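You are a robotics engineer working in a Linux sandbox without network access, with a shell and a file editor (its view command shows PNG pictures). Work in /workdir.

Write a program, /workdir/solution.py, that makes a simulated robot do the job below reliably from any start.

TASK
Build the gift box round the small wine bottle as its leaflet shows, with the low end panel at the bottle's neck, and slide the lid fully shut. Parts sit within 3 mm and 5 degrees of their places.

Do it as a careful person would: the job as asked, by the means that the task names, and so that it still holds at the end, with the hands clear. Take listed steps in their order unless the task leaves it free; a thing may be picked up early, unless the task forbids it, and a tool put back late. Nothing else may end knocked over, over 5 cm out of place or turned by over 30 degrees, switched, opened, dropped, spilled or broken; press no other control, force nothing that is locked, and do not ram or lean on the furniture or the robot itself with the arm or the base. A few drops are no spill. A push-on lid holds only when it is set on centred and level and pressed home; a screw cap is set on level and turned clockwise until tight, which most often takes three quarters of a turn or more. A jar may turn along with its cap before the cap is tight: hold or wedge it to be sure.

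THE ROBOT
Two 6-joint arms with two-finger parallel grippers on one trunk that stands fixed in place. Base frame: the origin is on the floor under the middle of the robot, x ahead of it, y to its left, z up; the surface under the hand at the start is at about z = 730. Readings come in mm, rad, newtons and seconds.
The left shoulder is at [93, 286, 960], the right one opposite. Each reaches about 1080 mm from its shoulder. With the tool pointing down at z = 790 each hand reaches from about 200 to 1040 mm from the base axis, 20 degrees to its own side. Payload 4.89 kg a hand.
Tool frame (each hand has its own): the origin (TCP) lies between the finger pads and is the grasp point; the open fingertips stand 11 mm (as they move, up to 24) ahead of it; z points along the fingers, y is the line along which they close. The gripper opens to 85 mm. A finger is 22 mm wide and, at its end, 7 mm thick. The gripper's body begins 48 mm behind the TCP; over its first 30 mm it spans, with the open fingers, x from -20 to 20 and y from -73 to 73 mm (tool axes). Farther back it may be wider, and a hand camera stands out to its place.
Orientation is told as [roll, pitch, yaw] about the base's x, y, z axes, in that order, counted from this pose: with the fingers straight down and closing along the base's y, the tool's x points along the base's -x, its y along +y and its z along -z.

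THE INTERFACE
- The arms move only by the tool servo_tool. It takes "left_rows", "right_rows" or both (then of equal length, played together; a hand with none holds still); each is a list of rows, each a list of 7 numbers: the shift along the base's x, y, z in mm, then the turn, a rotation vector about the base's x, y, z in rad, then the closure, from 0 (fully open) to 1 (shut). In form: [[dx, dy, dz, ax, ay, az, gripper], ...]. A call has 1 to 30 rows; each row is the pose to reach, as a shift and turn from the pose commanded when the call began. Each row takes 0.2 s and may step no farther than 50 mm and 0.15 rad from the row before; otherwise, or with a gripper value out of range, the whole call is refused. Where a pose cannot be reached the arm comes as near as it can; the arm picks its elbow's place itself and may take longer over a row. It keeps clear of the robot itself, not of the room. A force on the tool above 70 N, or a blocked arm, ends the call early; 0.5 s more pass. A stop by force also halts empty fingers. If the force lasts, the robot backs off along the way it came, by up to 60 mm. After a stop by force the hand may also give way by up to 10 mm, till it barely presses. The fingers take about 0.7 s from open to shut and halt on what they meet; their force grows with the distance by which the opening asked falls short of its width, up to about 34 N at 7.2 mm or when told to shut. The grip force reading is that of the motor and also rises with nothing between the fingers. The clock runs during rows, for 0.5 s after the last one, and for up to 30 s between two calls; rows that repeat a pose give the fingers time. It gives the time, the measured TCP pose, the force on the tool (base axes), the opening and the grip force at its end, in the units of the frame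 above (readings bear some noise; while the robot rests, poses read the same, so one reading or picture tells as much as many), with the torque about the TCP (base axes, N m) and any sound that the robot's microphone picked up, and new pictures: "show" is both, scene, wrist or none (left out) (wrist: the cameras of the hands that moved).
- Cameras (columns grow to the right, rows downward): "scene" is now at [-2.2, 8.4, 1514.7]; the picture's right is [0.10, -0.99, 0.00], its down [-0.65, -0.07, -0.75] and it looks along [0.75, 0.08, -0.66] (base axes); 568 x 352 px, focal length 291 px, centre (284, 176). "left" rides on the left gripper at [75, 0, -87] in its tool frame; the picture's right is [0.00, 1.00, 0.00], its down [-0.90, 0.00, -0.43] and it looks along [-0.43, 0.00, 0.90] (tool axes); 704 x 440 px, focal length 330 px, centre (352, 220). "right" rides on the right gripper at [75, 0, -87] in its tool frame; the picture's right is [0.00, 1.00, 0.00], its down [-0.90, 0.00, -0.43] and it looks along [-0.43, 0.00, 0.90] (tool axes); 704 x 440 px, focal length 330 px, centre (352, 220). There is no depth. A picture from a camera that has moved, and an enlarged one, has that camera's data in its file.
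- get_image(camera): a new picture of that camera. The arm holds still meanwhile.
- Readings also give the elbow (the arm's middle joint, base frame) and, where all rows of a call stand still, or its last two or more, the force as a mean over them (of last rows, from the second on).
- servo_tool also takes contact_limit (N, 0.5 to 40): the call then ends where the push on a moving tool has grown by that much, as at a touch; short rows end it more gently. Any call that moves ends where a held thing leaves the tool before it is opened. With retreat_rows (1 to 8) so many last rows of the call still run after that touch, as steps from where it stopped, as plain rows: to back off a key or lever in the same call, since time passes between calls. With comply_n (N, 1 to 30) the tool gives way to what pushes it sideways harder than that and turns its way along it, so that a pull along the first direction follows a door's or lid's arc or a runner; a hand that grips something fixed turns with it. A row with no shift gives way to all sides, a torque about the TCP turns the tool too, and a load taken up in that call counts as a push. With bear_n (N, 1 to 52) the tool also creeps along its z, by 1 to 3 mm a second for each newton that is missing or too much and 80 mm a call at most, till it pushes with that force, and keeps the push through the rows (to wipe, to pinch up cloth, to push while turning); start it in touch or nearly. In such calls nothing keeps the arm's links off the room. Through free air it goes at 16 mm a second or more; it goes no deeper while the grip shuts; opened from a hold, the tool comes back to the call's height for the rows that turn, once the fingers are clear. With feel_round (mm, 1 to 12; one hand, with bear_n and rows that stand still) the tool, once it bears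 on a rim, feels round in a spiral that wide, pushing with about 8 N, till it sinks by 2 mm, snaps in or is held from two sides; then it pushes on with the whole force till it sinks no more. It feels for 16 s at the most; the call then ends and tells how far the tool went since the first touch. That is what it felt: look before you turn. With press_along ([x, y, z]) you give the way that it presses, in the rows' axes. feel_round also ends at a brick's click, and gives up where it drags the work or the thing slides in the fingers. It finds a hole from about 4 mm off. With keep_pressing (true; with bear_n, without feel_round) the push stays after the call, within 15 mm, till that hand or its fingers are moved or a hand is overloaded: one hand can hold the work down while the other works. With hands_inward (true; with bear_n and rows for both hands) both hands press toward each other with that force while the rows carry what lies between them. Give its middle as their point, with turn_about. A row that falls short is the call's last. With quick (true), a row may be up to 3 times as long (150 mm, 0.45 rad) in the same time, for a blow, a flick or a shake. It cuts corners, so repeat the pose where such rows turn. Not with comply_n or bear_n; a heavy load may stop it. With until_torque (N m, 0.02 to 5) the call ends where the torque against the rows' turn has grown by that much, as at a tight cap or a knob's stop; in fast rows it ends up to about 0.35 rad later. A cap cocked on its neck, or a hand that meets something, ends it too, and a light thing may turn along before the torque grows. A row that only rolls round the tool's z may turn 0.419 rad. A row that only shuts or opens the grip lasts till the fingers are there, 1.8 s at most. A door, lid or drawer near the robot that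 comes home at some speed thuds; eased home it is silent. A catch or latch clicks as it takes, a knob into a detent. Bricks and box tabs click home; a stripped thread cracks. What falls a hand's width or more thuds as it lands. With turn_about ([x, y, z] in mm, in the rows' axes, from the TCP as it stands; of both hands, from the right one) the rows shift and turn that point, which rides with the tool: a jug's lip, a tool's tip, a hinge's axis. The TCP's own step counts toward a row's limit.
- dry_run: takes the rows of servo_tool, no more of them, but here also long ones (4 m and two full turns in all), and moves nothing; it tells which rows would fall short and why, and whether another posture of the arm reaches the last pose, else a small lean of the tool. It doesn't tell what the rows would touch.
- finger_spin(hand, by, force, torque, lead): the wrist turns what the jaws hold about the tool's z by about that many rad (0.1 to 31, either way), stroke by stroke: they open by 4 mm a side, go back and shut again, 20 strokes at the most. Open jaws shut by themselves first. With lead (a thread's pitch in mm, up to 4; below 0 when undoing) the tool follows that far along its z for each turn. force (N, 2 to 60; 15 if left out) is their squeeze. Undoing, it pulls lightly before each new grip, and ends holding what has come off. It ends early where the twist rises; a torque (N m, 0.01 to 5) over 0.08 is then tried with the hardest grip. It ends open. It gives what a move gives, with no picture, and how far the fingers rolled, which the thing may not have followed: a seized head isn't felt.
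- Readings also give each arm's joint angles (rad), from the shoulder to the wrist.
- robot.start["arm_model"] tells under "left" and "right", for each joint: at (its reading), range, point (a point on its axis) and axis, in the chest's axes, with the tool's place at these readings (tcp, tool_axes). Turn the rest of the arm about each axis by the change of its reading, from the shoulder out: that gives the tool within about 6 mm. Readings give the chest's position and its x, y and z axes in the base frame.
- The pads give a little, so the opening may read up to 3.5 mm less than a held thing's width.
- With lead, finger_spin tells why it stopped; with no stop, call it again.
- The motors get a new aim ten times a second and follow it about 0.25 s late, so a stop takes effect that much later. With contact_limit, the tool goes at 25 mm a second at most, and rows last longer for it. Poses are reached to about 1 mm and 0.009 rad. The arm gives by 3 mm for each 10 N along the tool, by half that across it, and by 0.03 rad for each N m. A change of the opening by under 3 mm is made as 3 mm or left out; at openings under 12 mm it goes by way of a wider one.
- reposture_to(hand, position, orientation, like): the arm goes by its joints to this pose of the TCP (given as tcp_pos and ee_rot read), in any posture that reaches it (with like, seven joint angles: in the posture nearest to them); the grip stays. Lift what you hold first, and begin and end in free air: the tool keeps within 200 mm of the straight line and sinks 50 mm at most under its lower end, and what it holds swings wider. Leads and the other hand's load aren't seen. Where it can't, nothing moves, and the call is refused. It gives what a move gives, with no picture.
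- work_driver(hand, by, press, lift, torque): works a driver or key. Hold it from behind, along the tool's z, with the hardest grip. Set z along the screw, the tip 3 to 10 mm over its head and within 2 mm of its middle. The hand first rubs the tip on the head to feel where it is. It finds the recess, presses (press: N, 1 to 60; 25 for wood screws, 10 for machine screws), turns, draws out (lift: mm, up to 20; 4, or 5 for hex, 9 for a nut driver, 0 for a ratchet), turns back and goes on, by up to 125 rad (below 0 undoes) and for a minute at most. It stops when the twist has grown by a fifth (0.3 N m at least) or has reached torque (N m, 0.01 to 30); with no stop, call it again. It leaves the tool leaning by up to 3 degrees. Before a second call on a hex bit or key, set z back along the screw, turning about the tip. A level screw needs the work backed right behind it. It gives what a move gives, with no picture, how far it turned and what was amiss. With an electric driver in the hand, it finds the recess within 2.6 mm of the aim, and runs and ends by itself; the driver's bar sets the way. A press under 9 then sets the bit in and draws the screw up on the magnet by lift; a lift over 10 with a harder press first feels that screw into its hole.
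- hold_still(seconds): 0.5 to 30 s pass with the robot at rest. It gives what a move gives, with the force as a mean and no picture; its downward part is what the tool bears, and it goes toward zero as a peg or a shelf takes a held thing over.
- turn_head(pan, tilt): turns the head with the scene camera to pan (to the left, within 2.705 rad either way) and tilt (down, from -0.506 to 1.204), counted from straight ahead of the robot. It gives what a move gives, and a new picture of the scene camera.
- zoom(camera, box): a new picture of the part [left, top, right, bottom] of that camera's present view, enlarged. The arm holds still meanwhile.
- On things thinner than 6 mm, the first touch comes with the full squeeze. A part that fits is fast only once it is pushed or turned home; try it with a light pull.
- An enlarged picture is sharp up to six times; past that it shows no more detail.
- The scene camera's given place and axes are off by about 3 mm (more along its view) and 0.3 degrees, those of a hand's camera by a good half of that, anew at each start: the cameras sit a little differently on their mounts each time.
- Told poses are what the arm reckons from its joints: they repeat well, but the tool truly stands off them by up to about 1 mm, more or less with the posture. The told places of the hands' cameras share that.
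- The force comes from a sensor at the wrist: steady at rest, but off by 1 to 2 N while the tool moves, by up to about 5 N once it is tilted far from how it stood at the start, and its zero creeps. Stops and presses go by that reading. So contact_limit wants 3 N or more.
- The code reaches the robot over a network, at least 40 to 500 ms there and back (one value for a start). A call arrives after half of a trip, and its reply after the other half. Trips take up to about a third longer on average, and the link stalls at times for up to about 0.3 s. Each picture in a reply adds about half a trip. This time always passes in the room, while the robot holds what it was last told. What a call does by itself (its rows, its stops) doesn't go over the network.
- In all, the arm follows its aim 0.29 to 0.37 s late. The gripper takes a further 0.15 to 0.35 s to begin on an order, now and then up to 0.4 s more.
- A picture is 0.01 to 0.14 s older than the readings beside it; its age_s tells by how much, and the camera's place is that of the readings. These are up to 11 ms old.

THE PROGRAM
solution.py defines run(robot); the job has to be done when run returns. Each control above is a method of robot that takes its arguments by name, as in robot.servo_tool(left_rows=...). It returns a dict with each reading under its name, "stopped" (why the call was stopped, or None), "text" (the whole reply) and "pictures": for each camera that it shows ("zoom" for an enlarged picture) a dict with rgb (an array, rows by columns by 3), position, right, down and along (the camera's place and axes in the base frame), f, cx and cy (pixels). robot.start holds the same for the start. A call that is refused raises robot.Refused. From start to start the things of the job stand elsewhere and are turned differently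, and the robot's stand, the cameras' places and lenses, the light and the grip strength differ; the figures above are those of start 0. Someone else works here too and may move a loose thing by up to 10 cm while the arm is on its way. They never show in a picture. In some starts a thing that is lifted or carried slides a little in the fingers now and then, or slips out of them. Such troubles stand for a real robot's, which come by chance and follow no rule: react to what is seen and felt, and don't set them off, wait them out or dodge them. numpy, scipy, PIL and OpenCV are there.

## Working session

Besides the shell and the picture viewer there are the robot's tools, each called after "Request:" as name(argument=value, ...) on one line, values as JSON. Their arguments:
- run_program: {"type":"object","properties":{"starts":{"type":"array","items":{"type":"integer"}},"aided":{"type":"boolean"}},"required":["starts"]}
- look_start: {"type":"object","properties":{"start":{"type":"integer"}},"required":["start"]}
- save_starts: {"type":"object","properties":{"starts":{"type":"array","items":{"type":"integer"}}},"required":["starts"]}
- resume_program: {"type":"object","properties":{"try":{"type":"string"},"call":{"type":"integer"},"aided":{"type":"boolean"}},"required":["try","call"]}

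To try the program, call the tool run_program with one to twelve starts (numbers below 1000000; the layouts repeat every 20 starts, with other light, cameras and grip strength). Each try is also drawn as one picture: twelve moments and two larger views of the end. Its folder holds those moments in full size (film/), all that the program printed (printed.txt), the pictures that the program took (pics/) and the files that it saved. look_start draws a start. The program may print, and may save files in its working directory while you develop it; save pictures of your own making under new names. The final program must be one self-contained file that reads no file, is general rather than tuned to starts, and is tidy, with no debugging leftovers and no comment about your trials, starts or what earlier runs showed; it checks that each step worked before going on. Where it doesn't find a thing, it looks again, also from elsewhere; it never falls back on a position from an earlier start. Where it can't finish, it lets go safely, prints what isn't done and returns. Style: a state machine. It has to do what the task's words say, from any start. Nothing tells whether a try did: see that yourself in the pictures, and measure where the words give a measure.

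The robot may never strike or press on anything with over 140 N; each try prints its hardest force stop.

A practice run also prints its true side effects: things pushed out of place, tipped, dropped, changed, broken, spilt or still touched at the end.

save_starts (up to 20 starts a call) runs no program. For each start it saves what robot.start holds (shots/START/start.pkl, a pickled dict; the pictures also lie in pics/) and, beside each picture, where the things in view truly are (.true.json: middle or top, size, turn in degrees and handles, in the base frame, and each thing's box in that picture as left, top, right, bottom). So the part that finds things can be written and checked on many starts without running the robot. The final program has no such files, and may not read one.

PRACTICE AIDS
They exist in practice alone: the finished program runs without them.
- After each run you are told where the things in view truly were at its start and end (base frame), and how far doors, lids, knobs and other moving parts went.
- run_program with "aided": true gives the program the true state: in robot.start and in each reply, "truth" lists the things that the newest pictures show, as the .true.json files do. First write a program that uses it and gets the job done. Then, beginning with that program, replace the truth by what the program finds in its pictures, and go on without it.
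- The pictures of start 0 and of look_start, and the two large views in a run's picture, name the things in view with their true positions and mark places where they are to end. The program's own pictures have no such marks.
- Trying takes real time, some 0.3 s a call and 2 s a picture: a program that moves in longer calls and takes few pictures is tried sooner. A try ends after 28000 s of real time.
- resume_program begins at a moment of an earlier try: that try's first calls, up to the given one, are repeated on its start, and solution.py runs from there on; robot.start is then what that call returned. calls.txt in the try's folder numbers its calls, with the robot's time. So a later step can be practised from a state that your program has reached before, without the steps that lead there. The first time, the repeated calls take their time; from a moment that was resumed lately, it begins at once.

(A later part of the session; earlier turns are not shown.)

Request:
run_program(starts=[80002,3000,3003,3005,3007,3008,3010,3013,3016,3019])

```text
start 80002: the program ran to its end; ended at 1162 s after 508 calls; force stops 0; side effects: none; picture: runs/054_start80002/film.png
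truly, at the start (base frame, mm): grooved walnut corner post middle [555.0, -145.0, 790.0], turned 0.0 degrees; grooved walnut corner post middle [555.0, -195.0, 790.0], turned -90.0 degrees; grooved walnut corner post middle [555.0, -245.0, 790.0], turned -90.0 degrees; grooved walnut corner post middle [555.0, -295.0, 790.0], turned -180.0 degrees; railed side panel middle [686.0, 370.0, 785.0], turned -90.0 degrees; railed side panel middle [741.0, 370.0, 785.0], turned -90.0 degrees; tall end panel middle [625.0, 306.0, 785.0], turned -90.0 degrees; low end panel middle [625.0, 434.0, 779.0], turned -90.0 degrees; bottle neck cradle middle [570.0, 306.0, 766.0], turned -90.0 degrees; bottle foot cradle middle [538.0, 462.0, 756.0], turned -80.0 degrees; small wine bottle middle [711.0, -505.0, 756.0], turned -177.0 degrees; small sliding lid middle [665.0, -216.0, 769.0], turned -90.0 degrees; teal kit board middle [670.0, 70.0, 748.0], turned -90.0 degrees; gift box leaflet middle [939.0, 295.0, 863.0], turned -90.0 degrees; mortised gift box floor middle [685.0, 70.0, 749.0], turned -90.0 degrees; ice pail leaflet middle [939.0, -155.0, 863.0], turned -90.0 degrees
truly, at the end (base frame, mm): grooved walnut corner post middle [737.0, 178.0, 790.0], turned -180.0 degrees; grooved walnut corner post middle [737.0, -38.0, 790.0], turned 90.0 degrees; grooved walnut corner post middle [633.0, 178.0, 790.0], turned -90.0 degrees; grooved walnut corner post middle [633.0, -38.0, 790.0], turned 0.0 degrees; railed side panel middle [732.0, 71.0, 794.0], turned 90.0 degrees; railed side panel middle [638.0, 70.0, 794.0], turned -90.0 degrees; tall end panel middle [684.0, 178.0, 794.0], turned 0.0 degrees; low end panel middle [685.0, -38.0, 788.0], turned -180.0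 degrees; small sliding lid middle [686.0, 65.0, 831.0], turned -90.0 degrees
Setback: the corner post has slipped out of the fingers
Setback: the corner post has slipped out of the fingers
Setback: the bottle has slipped out of the fingers
Setback: stopped in row 3 (right hand): the held thing left the tool; the commanded pose is now the measured one
Setback: the low end panel has slipped out of the fingers
The gift box is built and its lid is shut.
setbacks [1, 0, 0, 1, 0, 0, 2, 0, 0, 0, 1, 0, 0] real 1869

start 3000: the program ran to its end; ended at 1010 s after 511 calls; force stops 0; side effects: none; picture: runs/054_start3000/film.png
truly, at the start (base frame, mm): grooved walnut corner post middle [705.0, -95.0, 790.0], turned 0.0 degrees; grooved walnut corner post middle [705.0, -145.0, 790.0], turned -90.0 degrees; grooved walnut corner post middle [705.0, -195.0, 790.0], turned -90.0 degrees; grooved walnut corner post middle [705.0, -245.0, 790.0], turned -180.0 degrees; railed side panel middle [836.0, 420.0, 785.0], turned -90.0 degrees; railed side panel middle [891.0, 420.0, 785.0], turned -90.0 degrees; tall end panel middle [775.0, 356.0, 785.0], turned -90.0 degrees; low end panel middle [775.0, 484.0, 779.0], turned -90.0 degrees; bottle neck cradle middle [720.0, 356.0, 766.0], turned -90.0 degrees; bottle foot cradle middle [952.0, 361.0, 756.0], turned 122.0 degrees; small wine bottle middle [927.0, -319.0, 840.0], turned -20.0 degrees; small sliding lid middle [815.0, -166.0, 769.0], turned -90.0 degrees; teal kit board middle [820.0, 120.0, 748.0], turned -90.0 degrees
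truly, at the end (base frame, mm): grooved walnut corner post middle [887.0, 228.0, 790.0], turned 180.0 degrees; grooved walnut corner post middle [783.0, 12.0, 790.0], turned 0.0 degrees; grooved walnut corner post middle [886.0, 12.0, 790.0], turned 90.0 degrees; grooved walnut corner post middle [783.0, 228.0, 790.0], turned -90.0 degrees; railed side panel middle [881.0, 120.0, 794.0], turned 90.0 degrees; railed side panel middle [788.0, 120.0, 794.0], turned -90.0 degrees; tall end panel middle [835.0, 228.0, 794.0], turned 0.0 degrees; low end panel middle [835.0, 12.0, 788.0], turned -180.0 degrees; bottle neck cradle middle [835.0, 48.0, 767.0], turned 0.0 degrees; small wine bottle middle [835.0, 120.0, 788.0], turned 180.0 degrees; small sliding lid middle [835.0, 115.0, 831.0], turned -90.0 degrees
Setback: the corner post sticks 6 mm before its seat
Setback: the corner post sticks 6 mm before its seat
Setback: the corner post has slipped out of the fingers
Setback: the corner post sticks 6 mm before its seat
Setback: the corner post lay in a tight spot
Setback: the corner post has slipped out of the fingers
Setback: the side panel has slipped out of the fingers
The gift box is built and its lid is shut.
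setbacks [2, 2, 0, 3, 0, 0, 0, 1, 0, 0, 0, 0, 0] real 1737

start 3003: the program ran to its end; ended at 1799 s after 1099 calls; force stops 0; side effects: gift low is still touched; picture: runs/054_start3003/film.png
truly, at the start (base frame, mm): grooved walnut corner post middle [605.0, -95.0, 790.0], turned 0.0 degrees; grooved walnut corner post middle [605.0, -145.0, 790.0], turned -90.0 degrees; grooved walnut corner post middle [605.0, -195.0, 790.0], turned -90.0 degrees; grooved walnut corner post middle [605.0, -245.0, 790.0], turned -180.0 degrees; railed side panel middle [736.0, 420.0, 785.0], turned -90.0 degrees; railed side panel middle [791.0, 420.0, 785.0], turned -90.0 degrees; tall end panel middle [675.0, 356.0, 785.0], turned -90.0 degrees; low end panel middle [675.0, 484.0, 779.0], turned -90.0 degrees; bottle neck cradle middle [620.0, 356.0, 766.0], turned -90.0 degrees; bottle foot cradle middle [568.0, 161.0, 756.0], turned -30.0 degrees; small wine bottle middle [804.0, -204.0, 840.0], turned -6.0 degrees; small sliding lid middle [715.0, -166.0, 769.0], turned -90.0 degrees; teal kit board middle [720.0, 120.0, 748.0], turned -90.0 degrees; gift box leaflet middle [989.0, 345.0, 863.0], turned -90.0 degrees; mortised gift box floor middle [735.0, 120.0, 749.0], turned -90.0 degrees
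truly, at the end (base frame, mm): grooved walnut corner post middle [786.0, 228.0, 790.0], turned 180.0 degrees; grooved walnut corner post middle [786.0, 12.0, 790.0], turned 89.0 degrees; grooved walnut corner post middle [682.0, 228.0, 790.0], turned -90.0 degrees; grooved walnut corner post middle [682.0, 12.0, 790.0], turned 0.0 degrees; railed side panel middle [781.0, 120.0, 794.0], turned 90.0 degrees; railed side panel middle [687.0, 120.0, 794.0], turned -90.0 degrees; tall end panel middle [735.0, 228.0, 794.0], turned 0.0 degrees; low end panel middle [672.0, 626.0, 792.0], turned 180.0 degrees; bottle neck cradle middle [735.0, 48.0, 767.0], turned 0.0 degrees; bottle foot cradle middle [734.0, 180.0, 762.0], turned -180.0 degrees; small wine bottle middle [734.0, 123.0, 788.0], turned -180.0 degrees; small sliding lid middle [715.0, -166.0, 769.0], turned -90.0 degrees; mortised gift box floor middle [734.0, 120.0, 749.0], turned -90.0 degrees; teal kit board middle [720.0, 120.0, 748.0], turned -90.0 degrees; ice pail leaflet middle [989.0, -105.0, 863.0], turned -90.0 degrees; gift box leaflet middle [989.0, 345.0, 863.0], turned -90.0 degrees
Setback: the corner post has slipped out of the fingers
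Setback: the corner post has slipped out of the fingers
Setback: the corner post sticks 6 mm before its seat
Setback: the low end panel does not find its grooves
Setback: the low end panel has caught and moved in the fingers
Setback: the low end panel does not find its grooves
Setback: the low end panel does not find its grooves
Setback: the low end panel does not find its grooves
Setback: the low end panel does not find its grooves
Setback: the low end panel does not find its grooves
Setback: the low end panel does not find its grooves
Setback: the low end panel does not find its grooves
Setback: the low end panel does not find its grooves
Setback: the low end panel does not find its grooves
Setback: the side panel seems to have been knocked out of place
Setback: the bottle does not sit in its place
setbacks [0, 0, 1, 2, 0, 0, 0, 0, 0, 0, 13, 0, 0] real 2654

start 3005: the program ran to its end; ended at 1184 s after 473 calls; force stops 0; side effects: none; picture: runs/054_start3005/film.png
truly, at the start (base frame, mm): grooved walnut corner post middle [555.0, -195.0, 790.0], turned 0.0 degrees; grooved walnut corner post middle [555.0, -245.0, 790.0], turned -90.0 degrees; grooved walnut corner post middle [555.0, -295.0, 790.0], turned -90.0 degrees; grooved walnut corner post middle [555.0, -345.0, 790.0], turned -180.0 degrees; railed side panel middle [686.0, 320.0, 785.0], turned -90.0 degrees; railed side panel middle [741.0, 320.0, 785.0], turned -90.0 degrees; tall end panel middle [625.0, 256.0, 785.0], turned -90.0 degrees; low end panel middle [625.0, 384.0, 779.0], turned -90.0 degrees; bottle neck cradle middle [570.0, 256.0, 766.0], turned -90.0 degrees; bottle foot cradle middle [495.0, 433.0, 734.0], turned 78.0 degrees; small wine bottle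 middle [682.0, -549.0, 756.0], turned 0.0 degrees; small sliding lid middle [665.0, -266.0, 769.0], turned -90.0 degrees; mortised gift box floor middle [685.0, 20.0, 749.0], turned -90.0 degrees; teal kit board middle [670.0, 20.0, 748.0], turned -90.0 degrees; ice pail leaflet middle [939.0, -205.0, 863.0], turned -90.0 degrees
truly, at the end (base frame, mm): grooved walnut corner post middle [737.0, 129.0, 790.0], turned -180.0 degrees; grooved walnut corner post middle [632.0, -88.0, 790.0], turned 0.0 degrees; grooved walnut corner post middle [737.0, -88.0, 790.0], turned 91.0 degrees; grooved walnut corner post middle [632.0, 128.0, 790.0], turned -90.0 degrees; railed side panel middle [732.0, 20.0, 794.0], turned 90.0 degrees; railed side panel middle [637.0, 20.0, 794.0], turned -90.0 degrees; tall end panel middle [685.0, 129.0, 794.0], turned 0.0 degrees; low end panel middle [685.0, -88.0, 788.0], turned -180.0 degrees; bottle neck cradle middle [685.0, -52.0, 767.0], turned -180.0 degrees; bottle foot cradle middle [685.0, 80.0, 762.0], turned -180.0 degrees; small wine bottle middle [685.0, 20.0, 788.0], turned 0.0 degrees; small sliding lid middle [683.0, 15.0, 831.0], turned -90.0 degrees
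Setback: the corner post has slipped out of the fingers
Setback: the corner post has slipped out of the fingers
Setback: the corner post has slipped out of the fingers
The gift box is built and its lid is shut.
setbacks [1, 1, 1, 0, 0, 0, 0, 0, 0, 0, 0, 0, 0] real 1897

start 3007: the program ran to its end; ended at 1043 s after 469 calls; force stops 0; side effects: none; picture: runs/054_start3007/film.png
truly, at the start (base frame, mm): grooved walnut corner post middle [755.0, -145.0, 790.0], turned 0.0 degrees; grooved walnut corner post middle [755.0, -195.0, 790.0], turned -90.0 degrees; grooved walnut corner post middle [755.0, -245.0, 790.0], turned -90.0 degrees; grooved walnut corner post middle [755.0, -295.0, 790.0], turned -180.0 degrees; railed side panel middle [886.0, 370.0, 785.0], turned -90.0 degrees; railed side panel middle [941.0, 370.0, 785.0], turned -90.0 degrees; tall end panel middle [825.0, 306.0, 785.0], turned -90.0 degrees; low end panel middle [825.0, 434.0, 779.0], turned -90.0 degrees; bottle neck cradle middle [770.0, 306.0, 766.0], turned -90.0 degrees; small wine bottle middle [993.0, -322.0, 840.0], turned -164.0 degrees; small sliding lid middle [865.0, -216.0, 769.0], turned -90.0 degrees; teal kit board middle [870.0, 70.0, 748.0], turned -90.0 degrees
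truly, at the end (base frame, mm): grooved walnut corner post middle [938.0, -39.0, 790.0], turned 91.0 degrees; grooved walnut corner post middle [936.0, 177.0, 790.0], turned -179.0 degrees; grooved walnut corner post middle [832.0, 176.0, 790.0], turned -89.0 degrees; grooved walnut corner post middle [834.0, -40.0, 790.0], turned 0.0 degrees; railed side panel middle [932.0, 69.0, 794.0], turned 90.0 degrees; railed side panel middle [838.0, 68.0, 794.0], turned -89.0 degrees; tall end panel middle [884.0, 176.0, 794.0], turned 0.0 degrees; low end panel middle [886.0, -40.0, 788.0], turned -179.0 degrees; small wine bottle middle [885.0, 69.0, 788.0], turned -179.0 degrees; small sliding lid middle [886.0, 63.0, 831.0], turned -90.0 degrees
Setback: the corner post has slipped out of the fingers
Setback: the corner post sticks 7 mm before its seat
Setback: the corner post has slipped out of the fingers
Setback: the corner post sticks 6 mm before its seat
Setback: the corner post sticks 6 mm before its seat
Setback: the corner post sticks 7 mm before its seat
Setback: the corner post sticks 7 mm before its seat
The gift box is built and its lid is shut.
setbacks [2, 0, 5, 0, 0, 0, 0, 0, 0, 0, 0, 0, 0] real 1814

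start 3008: the program ran to its end; ended at 915 s after 424 calls; force stops 0; side effects: none; picture: runs/054_start3008/film.png
truly, at the start (base frame, mm): grooved walnut corner post middle [655.0, -145.0, 790.0], turned 0.0 degrees; grooved walnut corner post middle [655.0, -195.0, 790.0], turned -90.0 degrees; grooved walnut corner post middle [655.0, -245.0, 790.0], turned -90.0 degrees; grooved walnut corner post middle [655.0, -295.0, 790.0], turned -180.0 degrees; railed side panel middle [786.0, 370.0, 785.0], turned -90.0 degrees; railed side panel middle [841.0, 370.0, 785.0], turned -90.0 degrees; tall end panel middle [725.0, 306.0, 785.0], turned -90.0 degrees; low end panel middle [725.0, 434.0, 779.0], turned -90.0 degrees; bottle neck cradle middle [670.0, 306.0, 766.0], turned -90.0 degrees; bottle foot cradle middle [621.0, 230.0, 756.0], turned -111.0 degrees; small wine bottle middle [878.0, -346.0, 840.0], turned -146.0 degrees; small sliding lid middle [765.0, -216.0, 769.0], turned -90.0 degrees; teal kit board middle [770.0, 70.0, 748.0], turned -90.0 degrees; mortised gift box floor middle [785.0, 70.0, 749.0], turned -90.0 degrees; gift box leaflet middle [1039.0, 295.0, 863.0], turned -90.0 degrees
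truly, at the end (base frame, mm): grooved walnut corner post middle [837.0, 178.0, 790.0], turned -180.0 degrees; grooved walnut corner post middle [837.0, -38.0, 790.0], turned 90.0 degrees; grooved walnut corner post middle [733.0, 178.0, 790.0], turned -90.0 degrees; grooved walnut corner post middle [733.0, -39.0, 790.0], turned 0.0 degrees; railed side panel middle [832.0, 70.0, 794.0], turned 90.0 degrees; railed side panel middle [738.0, 69.0, 794.0], turned -90.0 degrees; tall end panel middle [785.0, 178.0, 794.0], turned 0.0 degrees; low end panel middle [785.0, -39.0, 788.0], turned -180.0 degrees; bottle neck cradle middle [786.0, -2.0, 767.0], turned 0.0 degrees; bottle foot cradle middle [785.0, 130.0, 762.0], turned -180.0 degrees; small wine bottle middle [785.0, 70.0, 788.0], turned -180.0 degrees; small sliding lid middle [785.0, 64.0, 831.0], turned -90.0 degrees
Setback: the corner post has slipped out of the fingers
Setback: the corner post has slipped out of the fingers
Setback: the corner post sticks 5 mm before its seat
Setback: the corner post sticks 5 mm before its seat
The gift box is built and its lid is shut.
setbacks [1, 0, 0, 3, 0, 0, 0, 0, 0, 0, 0, 0, 0] real 1604

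start 3010: the program ran to its end; ended at 999 s after 458 calls; force stops 0; side effects: none; picture: runs/054_start3010/film.png
truly, at the start (base frame, mm): grooved walnut corner post middle [755.0, -195.0, 790.0], turned 0.0 degrees; grooved walnut corner post middle [755.0, -245.0, 790.0], turned -90.0 degrees; grooved walnut corner post middle [755.0, -295.0, 790.0], turned -90.0 degrees; grooved walnut corner post middle [755.0, -345.0, 790.0], turned -180.0 degrees; railed side panel middle [886.0, 320.0, 785.0], turned -90.0 degrees; railed side panel middle [941.0, 320.0, 785.0], turned -90.0 degrees; tall end panel middle [825.0, 256.0, 785.0], turned -90.0 degrees; low end panel middle [825.0, 384.0, 779.0], turned -90.0 degrees; bottle neck cradle middle [770.0, 256.0, 766.0], turned -90.0 degrees; bottle foot cradle middle [736.0, 369.0, 756.0], turned 103.0 degrees; small wine bottle middle [980.0, -318.0, 840.0], turned -179.0 degrees; small sliding lid middle [865.0, -266.0, 769.0], turned -90.0 degrees; teal kit board middle [870.0, 20.0, 748.0], turned -90.0 degrees; mortised gift box floor middle [885.0, 20.0, 749.0], turned -90.0 degrees
truly, at the end (base frame, mm): grooved walnut corner post middle [834.0, -87.0, 790.0], turned 0.0 degrees; grooved walnut corner post middle [938.0, 130.0, 790.0], turned 180.0 degrees; grooved walnut corner post middle [938.0, -86.0, 790.0], turned 90.0 degrees; grooved walnut corner post middle [834.0, 130.0, 790.0], turned -90.0 degrees; railed side panel middle [933.0, 22.0, 794.0], turned 90.0 degrees; railed side panel middle [839.0, 22.0, 794.0], turned -90.0 degrees; tall end panel middle [886.0, 130.0, 794.0], turned 0.0 degrees; low end panel middle [886.0, -87.0, 788.0], turned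 -180.0 degrees; small wine bottle middle [886.0, 22.0, 788.0], turned 180.0 degrees; small sliding lid middle [886.0, 16.0, 831.0], turned -90.0 degrees
Setback: the corner post has slipped out of the fingers
Setback: the corner post sticks 6 mm before its seat
Setback: the corner post has slipped out of the fingers
Setback: the foot cradle sticks 7 mm before its seat
The gift box is built and its lid is shut.
setbacks [0, 2, 1, 0, 1, 0, 0, 0, 0, 0, 0, 0, 0] real 1756

start 3013: the program ran to its end; ended at 892 s after 440 calls; force stops 0; side effects: none; picture: runs/054_start3013/film.png
truly, at the start (base frame, mm): grooved walnut corner post middle [555.0, -245.0, 790.0], turned 0.0 degrees; grooved walnut corner post middle [555.0, -295.0, 790.0], turned -90.0 degrees; grooved walnut corner post middle [555.0, -345.0, 790.0], turned -90.0 degrees; grooved walnut corner post middle [555.0, -395.0, 790.0], turned -180.0 degrees; railed side panel middle [686.0, 270.0, 785.0], turned -90.0 degrees; railed side panel middle [741.0, 270.0, 785.0], turned -90.0 degrees; tall end panel middle [625.0, 206.0, 785.0], turned -90.0 degrees; low end panel middle [625.0, 334.0, 779.0], turned -90.0 degrees; bottle neck cradle middle [570.0, 206.0, 766.0], turned -90.0 degrees; bottle foot cradle middle [532.0, 102.0, 756.0], turned 36.0 degrees; small wine bottle middle [776.0, -595.0, 756.0], turned 179.0 degrees; small sliding lid middle [665.0, -316.0, 769.0], turned -90.0 degrees; teal kit board middle [670.0, -30.0, 748.0], turned -90.0 degrees; ice pail leaflet middle [939.0, -255.0, 863.0], turned -90.0 degrees; mortised gift box floor middle [685.0, -30.0, 749.0], turned -90.0 degrees; gift box leaflet middle [939.0, 195.0, 863.0], turned -90.0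 degrees
truly, at the end (base frame, mm): grooved walnut corner post middle [736.0, 78.0, 790.0], turned 180.0 degrees; grooved walnut corner post middle [737.0, -138.0, 790.0], turned 90.0 degrees; grooved walnut corner post middle [633.0, 78.0, 790.0], turned -90.0 degrees; grooved walnut corner post middle [633.0, -138.0, 790.0], turned 0.0 degrees; railed side panel middle [731.0, -30.0, 794.0], turned 90.0 degrees; railed side panel middle [638.0, -30.0, 794.0], turned -90.0 degrees; tall end panel middle [684.0, 78.0, 794.0], turned 0.0 degrees; low end panel middle [684.0, -138.0, 788.0], turned 0.0 degrees; bottle neck cradle middle [685.0, -102.0, 767.0], turned 180.0 degrees; bottle foot cradle middle [685.0, 30.0, 762.0], turned 0.0 degrees; small wine bottle middle [685.0, -30.0, 788.0], turned 180.0 degrees; small sliding lid middle [685.0, -36.0, 831.0], turned -90.0 degrees
Setback: the corner post has slipped out of the fingers
Setback: the corner post has slipped out of the fingers
Setback: the corner post lay in a tight spot
The gift box is built and its lid is shut.
setbacks [0, 1, 0, 3, 0, 0, 0, 0, 0, 0, 0, 0, 0] real 1578

start 3016: the program ran to its end; ended at 979 s after 485 calls; force stops 0; side effects: none; picture: runs/054_start3016/film.png
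truly, at the start (base frame, mm): grooved walnut corner post middle [605.0, -295.0, 790.0], turned 0.0 degrees; grooved walnut corner post middle [605.0, -345.0, 790.0], turned -90.0 degrees; grooved walnut corner post middle [605.0, -395.0, 790.0], turned -90.0 degrees; grooved walnut corner post middle [605.0, -445.0, 790.0], turned -180.0 degrees; railed side panel middle [736.0, 220.0, 785.0], turned -90.0 degrees; railed side panel middle [791.0, 220.0, 785.0], turned -90.0 degrees; tall end panel middle [675.0, 156.0, 785.0], turned -90.0 degrees; low end panel middle [675.0, 284.0, 779.0], turned -90.0 degrees; bottle neck cradle middle [620.0, 156.0, 766.0], turned -90.0 degrees; bottle foot cradle middle [840.0, 68.0, 756.0], turned 86.0 degrees; small wine bottle middle [835.0, -459.0, 840.0], turned -132.0 degrees; small sliding lid middle [715.0, -366.0, 769.0], turned -90.0 degrees; teal kit board middle [720.0, -80.0, 748.0], turned -90.0 degrees; mortised gift box floor middle [735.0, -80.0, 749.0], turned -90.0 degrees
truly, at the end (base frame, mm): grooved walnut corner post middle [787.0, 29.0, 790.0], turned 180.0 degrees; grooved walnut corner post middle [682.0, -187.0, 790.0], turned -1.0 degrees; grooved walnut corner post middle [786.0, -187.0, 790.0], turned 90.0 degrees; grooved walnut corner post middle [683.0, 29.0, 790.0], turned -90.0 degrees; railed side panel middle [781.0, -79.0, 794.0], turned 90.0 degrees; railed side panel middle [688.0, -79.0, 794.0], turned -90.0 degrees; tall end panel middle [735.0, 29.0, 794.0], turned 0.0 degrees; low end panel middle [734.0, -187.0, 788.0], turned -180.0 degrees; small wine bottle middle [735.0, -79.0, 788.0], turned 180.0 degrees; small sliding lid middle [735.0, -84.0, 831.0], turned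 -90.0 degrees
Setback: the corner post has slipped out of the fingers
Setback: the corner post has slipped out of the fingers
Setback: the corner post has slipped out of the fingers
Setback: the corner post sticks 6 mm before its seat
Setback: the neck cradle has slipped out of the fingers
The gift box is built and its lid is shut.
setbacks [1, 3, 0, 0, 0, 1, 0, 0, 0, 0, 0, 0, 0] real 1741

start 3019: the program ran to its end; ended at 903 s after 429 calls; force stops 0; side effects: none; picture: runs/054_start3019/film.png
truly, at the start (base frame, mm): grooved walnut corner post middle [655.0, -245.0, 790.0], turned 0.0 degrees; grooved walnut corner post middle [655.0, -295.0, 790.0], turned -90.0 degrees; grooved walnut corner post middle [655.0, -345.0, 790.0], turned -90.0 degrees; grooved walnut corner post middle [655.0, -395.0, 790.0], turned -180.0 degrees; railed side panel middle [786.0, 270.0, 785.0], turned -90.0 degrees; railed side panel middle [841.0, 270.0, 785.0], turned -90.0 degrees; tall end panel middle [725.0, 206.0, 785.0], turned -90.0 degrees; low end panel middle [725.0, 334.0, 779.0], turned -90.0 degrees; bottle neck cradle middle [670.0, 206.0, 766.0], turned -90.0 degrees; bottle foot cradle middle [582.0, 336.0, 734.0], turned 121.0 degrees; small wine bottle middle [805.0, -609.0, 756.0], turned 179.0 degrees; small sliding lid middle [765.0, -316.0, 769.0], turned -90.0 degrees; gift box leaflet middle [1039.0, 195.0, 863.0], turned -90.0 degrees; teal kit board middle [770.0, -30.0, 748.0], turned -90.0 degrees; mortised gift box floor middle [785.0, -30.0, 749.0], turned -90.0 degrees
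truly, at the end (base frame, mm): grooved walnut corner post middle [837.0, 78.0, 790.0], turned 180.0 degrees; grooved walnut corner post middle [732.0, -138.0, 790.0], turned 0.0 degrees; grooved walnut corner post middle [836.0, -138.0, 790.0], turned 90.0 degrees; grooved walnut corner post middle [733.0, 78.0, 790.0], turned -90.0 degrees; railed side panel middle [832.0, -30.0, 794.0], turned 90.0 degrees; railed side panel middle [738.0, -31.0, 794.0], turned -90.0 degrees; tall end panel middle [785.0, 78.0, 794.0], turned 0.0 degrees; low end panel middle [784.0, -138.0, 788.0], turned -180.0 degrees; small wine bottle middle [785.0, -30.0, 788.0], turned 180.0 degrees; small sliding lid middle [785.0, -35.0, 831.0], turned -90.0 degrees
Setback: the corner post has slipped out of the fingers
Setback: the corner post has slipped out of the fingers
The gift box is built and its lid is shut.
setbacks [0, 1, 0, 1, 0, 0, 0, 0, 0, 0, 0, 0, 0] real 1630
```

```bash
cd /workdir; python3 dev/brief.py 054_start3003 | tail -60; echo ------; python3 dev/brief.py 054_start80002 | tail -40
```

```text
  find_grooves 10 383  SETBACK the low end panel does not find its grooves
  find_grooves 10 383 [-0.3, 2.5, -0.9, 2.7, -0.8, 2.7, -0.8, 2.2, -0.4, 3.9, -0.7, 3.5, -0.9, 3.7, -0.7, 2.9, -0.9, 3.4, -0.9, 2.3, -0.8, 3.4]
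  align 10 439  82 old 1 d [ 1.8 -0. 0.1] [0.1 2.7 0.5] 0.6
  align 10 444  84 old 1 d [ 1.2 -0.1 0.1] [ 0.5 1.9 -0.1] 0.58
  find_grooves 10 448 [-0.6, 2.6, -0.8, 3.3, -0.6, 2.5, -0.5, 1.0, 0.0]
  align 10 469  85 held d [-3.6 0. 1.5] [ 0.1 -0.2 0. ] sup [0.84, 0.85, 0.69] 0.77
  align 10 469  SETBACK the low end panel has caught and moved in the fingers
  align 10 473  85 box d [ 0.1 0.1 -0.5] [0.1 0.7 0.1] sup [0.92, 0.96, 0.43] 0.64
  align 10 473  87 old 1 d [1.2 0. 3. ] [0.1 1.9 0.3] 0.55
  align 10 478  89 old 1 d [2.3 0.2 0.1] [-0. 3.9 0.1] 0.57
  align 10 478  90 old 2 d [-0.1 -0. 0.3] [ 0.1 -0.3 0.3] 0.6
  find_grooves 10 482  SETBACK the low end panel does not find its grooves
  find_grooves 10 482 [-0.5, 3.7, -0.8, 3.6, -0.8, 4.0, -0.7, 3.7, -0.8, 3.8, -0.3, 2.9, -0.7, 2.9, -0.9, 2.6, -0.7, 3.3, -0.7, 3.0, -0.8, 2.8]
  align 10 538  92 old 1 d [ 2.5 -0. 0.1] [0.1 4. 0.8] 0.61
  align 10 543  94 old 1 d [1.7 0.1 0.1] [ 0.1 2.2 -0. ] 0.57
  find_grooves 10 547  SETBACK the low end panel does not find its grooves
  find_grooves 10 547 [-1.0, 2.4, -1.0, 2.4, -0.4, 2.5, -0.7, 2.1, -0.9, 2.5, -0.9, 2.6, -0.7, 2.3, -0.6, 2.2, -0.8, 2.6, -1.0, 2.2, -1.0, 2.7]
  align 10 603  96 old 1 d [2.3 0.1 0.2] [-0.1 3.7 0.5] 0.59
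  align 10 603  97 old 2 d [ 0.2 0. -0.1] [-0. 0.2 0.3] 0.54
  align 10 608  99 old 1 d [1.3 0. 0.1] [ 0.2 1.9 -0.2] 0.61
  find_grooves 10 612  SETBACK the low end panel does not find its grooves
  find_grooves 10 612 [-1.1, 2.9, -1.1, 1.9, -1.1, 2.2, -1.3, 2.6, -1.0, 1.9, -1.1, 2.3, -0.6, 2.1, -0.9, 2.0, -0.8, 1.8, -1.2, 2.5, -1.1, 2.5]
  align 10 668  101 old 1 d [ 2.1 -0. 0.3] [0.1 3.3 0.6] 0.57
  align 10 673  103 old 1 d [2.3 0.1 0.2] [-0.1 3.7 0.4] 0.61
  align 10 673  104 old 2 d [-0.1 -0. 0.2] [ 0.1 -0.2 0.4] 0.59
  find_grooves 10 677  SETBACK the low end panel does not find its grooves
  find_grooves 10 677 [-1.1, 3.5, -1.1, 3.4, -0.9, 2.6, -1.1, 3.3, -1.1, 3.5, -1.0, 2.8, -0.8, 3.3, -1.2, 3.5, -0.7, 3.6, -0.7, 3.3, -0.9, 3.0]
  align 10 733  106 old 1 d [2.5 0. 0.1] [0. 4. 0.6] 0.63
  align 10 738  108 old 1 d [1.3 0. 0. ] [ 0.1 2.1 -0. ] 0.62
  find_grooves 10 742  SETBACK the low end panel does not find its grooves
  find_grooves 10 742 [-0.9, 2.1, -0.6, 2.6, -1.1, 2.0, -0.9, 2.2, -0.9, 2.3, -1.0, 2.2, -0.9, 2.3, -1.0, 2.2, -0.9, 2.4, -1.2, 2.9, -1.1, 2.3]
  align 10 798  110 old 1 d [2.1 0.1 0.4] [-0.1 3.2 0.5] 0.56
  align 10 803  112 old 1 d [2.2 0. 0.3] [0.1 3.6 0.4] 0.62
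  align 10 803  113 old 2 d [0.1 0. 0.1] [ 0.1 -0. 0.4] 0.54
  find_grooves 10 807  SETBACK the low end panel does not find its grooves
  find_grooves 10 807 [-1.0, 3.4, -1.1, 3.4, -1.0, 3.0, -0.9, 2.8, -0.8, 2.7, -0.9, 3.6, -0.8, 3.6, -0.4, 3.6, -0.5, 3.2, -0.5, 2.8, -0.8, 2.9]
  align 10 863  115 old 1 d [2.5 0. 0. ] [-0.1 4. 0.5] 0.59
  align 10 868  117 old 1 d [2.4 0.2 0. ] [-0.1 4.2 0.4] 0.6
  find_grooves 10 872  SETBACK the low end panel does not find its grooves
  find_grooves 10 872 [-1.1, 3.4, -0.8, 3.1, -0.7, 4.1, -0.7, 4.0, -0.4, 3.2, -0.5, 3.5, -0.5, 4.1, -0.5, 4.5, -0.9, 3.5, -0.6, 3.9, -0.5, 2.8]
  align 10 928  119 old 1 d [ 2.5 -0. 0.1] [0.1 4.1 0.5] 0.64
  align 10 933  121 old 1 d [1.4 0. 0.1] [ 0.2 2. -0.2] 0.63
  find_grooves 10 937  SETBACK the low end panel does not find its grooves
  find_grooves 10 937 [-0.3, 2.0, -1.1, 2.4, -0.8, 2.1, -0.9, 3.4, -0.6, 2.2, -0.5, 2.8, -0.7, 3.0, -0.3, 2.2, -0.5, 2.7, -0.5, 3.4, -0.5, 2.2]
  align 10 993  123 old 1 d [2.3 0.1 0.2] [-0. 3.7 0.3] 0.6
  align 10 993  124 old 2 d [ 0.1 0. -0.1] [ 0.1 -0.1 0.5] 0.55
  align 10 998  126 old 1 d [ 1.3 -0. 0.1] [ 0.3 2.1 -0.2] 0.63
  find_grooves 10 1002  SETBACK the low end panel does not find its grooves
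  find_grooves 10 1002 [-0.5, 2.5, -0.8, 2.8, -1.1, 2.0, -0.7, 2.5, -0.6, 2.1, -0.9, 2.6, -0.6, 2.6, -0.5, 2.2, -0.4, 3.5, -0.8, 2.3, -1.0, 2.8]
  search 10 1066  131 locate 4 low end panel [670.6 624.8 762. ] [ 0. -0. 1.] -0 174.48 5.5s
  align 10 1089  133 held d [ 3.9 -0.3 -0.2] [ 0.1 -0.2 0. ] sup [0.76, 0.59, 0.64] 0.66
  align 10 1089  134 old 1 d [1.9 0.1 0.4] [ 0. 2.9 -0.1] 0.63
  align 10 1089  135 old 5 d [ 0.2 0.1 -0.2] [-0.3 0.3 0.6] 0.51
  align 10 1089  136 old 8 d [-0.3 0.1 9.4] [-0. -1. -0.] 0.47
  align 10 1089  137 old 6 d [0.2 4.3 0.9] [ 0. -0. 0.1] 0.53
  align 10 1089  SETBACK the side panel seems to have been knocked out of place
  review 10 1095
  review 10 1095  138 seated d [0.3 3.7 0.4] [-0.5 -0. -0. ] sup [0.82, 0.84] 0.83
  review 10 1095  SETBACK the bottle does not sit in its place
  end review 10 1095
------
== 054_start80002
  carry 0 60  FORCED DROP corner post 10 [-44.8 -77.7 74.6]
  carry 0 60  SETBACK the corner post has slipped out of the fingers
  choose 0 80  plan corner post left cost 6.6 [ 0. -17.9 15. ] [0. 1. 0.] w 18.0 38.0 False
  carry 3 153  FORCED DROP corner post 13 [ -45.1 -227.1 73.9]
  carry 3 153  SETBACK the corner post has slipped out of the fingers
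  search 3 156  37 locate 4 corner post [ 646.8 -138.9 773. ] [ 0.1 1. -0. ] 152 273.31 13.6s
  choose 3 173  plan corner post left cost 4.7 [17.9 0. 61. ] [-1. 0. -0.] w 18.0 38.0 False
  offer 3 180  39 held d [ 0.2 -3.2 -1. ] [-4.2 0.3 -0. ] sup [0.82, 0.9, 0.84] 0.86
  lift 6 252 7 (right hand): the held thing left the tool; th
  lift 6 252  SETBACK the bottle has slipped out of the fingers
  search 6 254 3 (right hand): the held thing left the tool; th
  search 6 254  SETBACK stopped in row 3 (right hand): the held thing left the tool; the commanded pose is now
  search 6 255  55 locate 4 bottle [ 710. -503. 755.9] [ 0. -1. 0.] 2 315.98 9.4s
  find_grooves 7 309 [0.0, 2.7, -0.2, 3.9, -0.1, 0.0, -0.2]
  carry 10 405 9 (left hand): the held thing left the tool; the
  carry 10 405  SETBACK the low end panel has slipped out of the fingers
  search 10 407  79 locate 4 low end panel [603.7 381.5 770. ] [ 1. -0.2 -0. ] 81 248.47 8.2s
  choose 10 425  plan low end panel left cost 7.7 [-23.5 15.8 32. ] [-0. -1. 0.] w 64.0 84.0 False
  end finish 12 506
```

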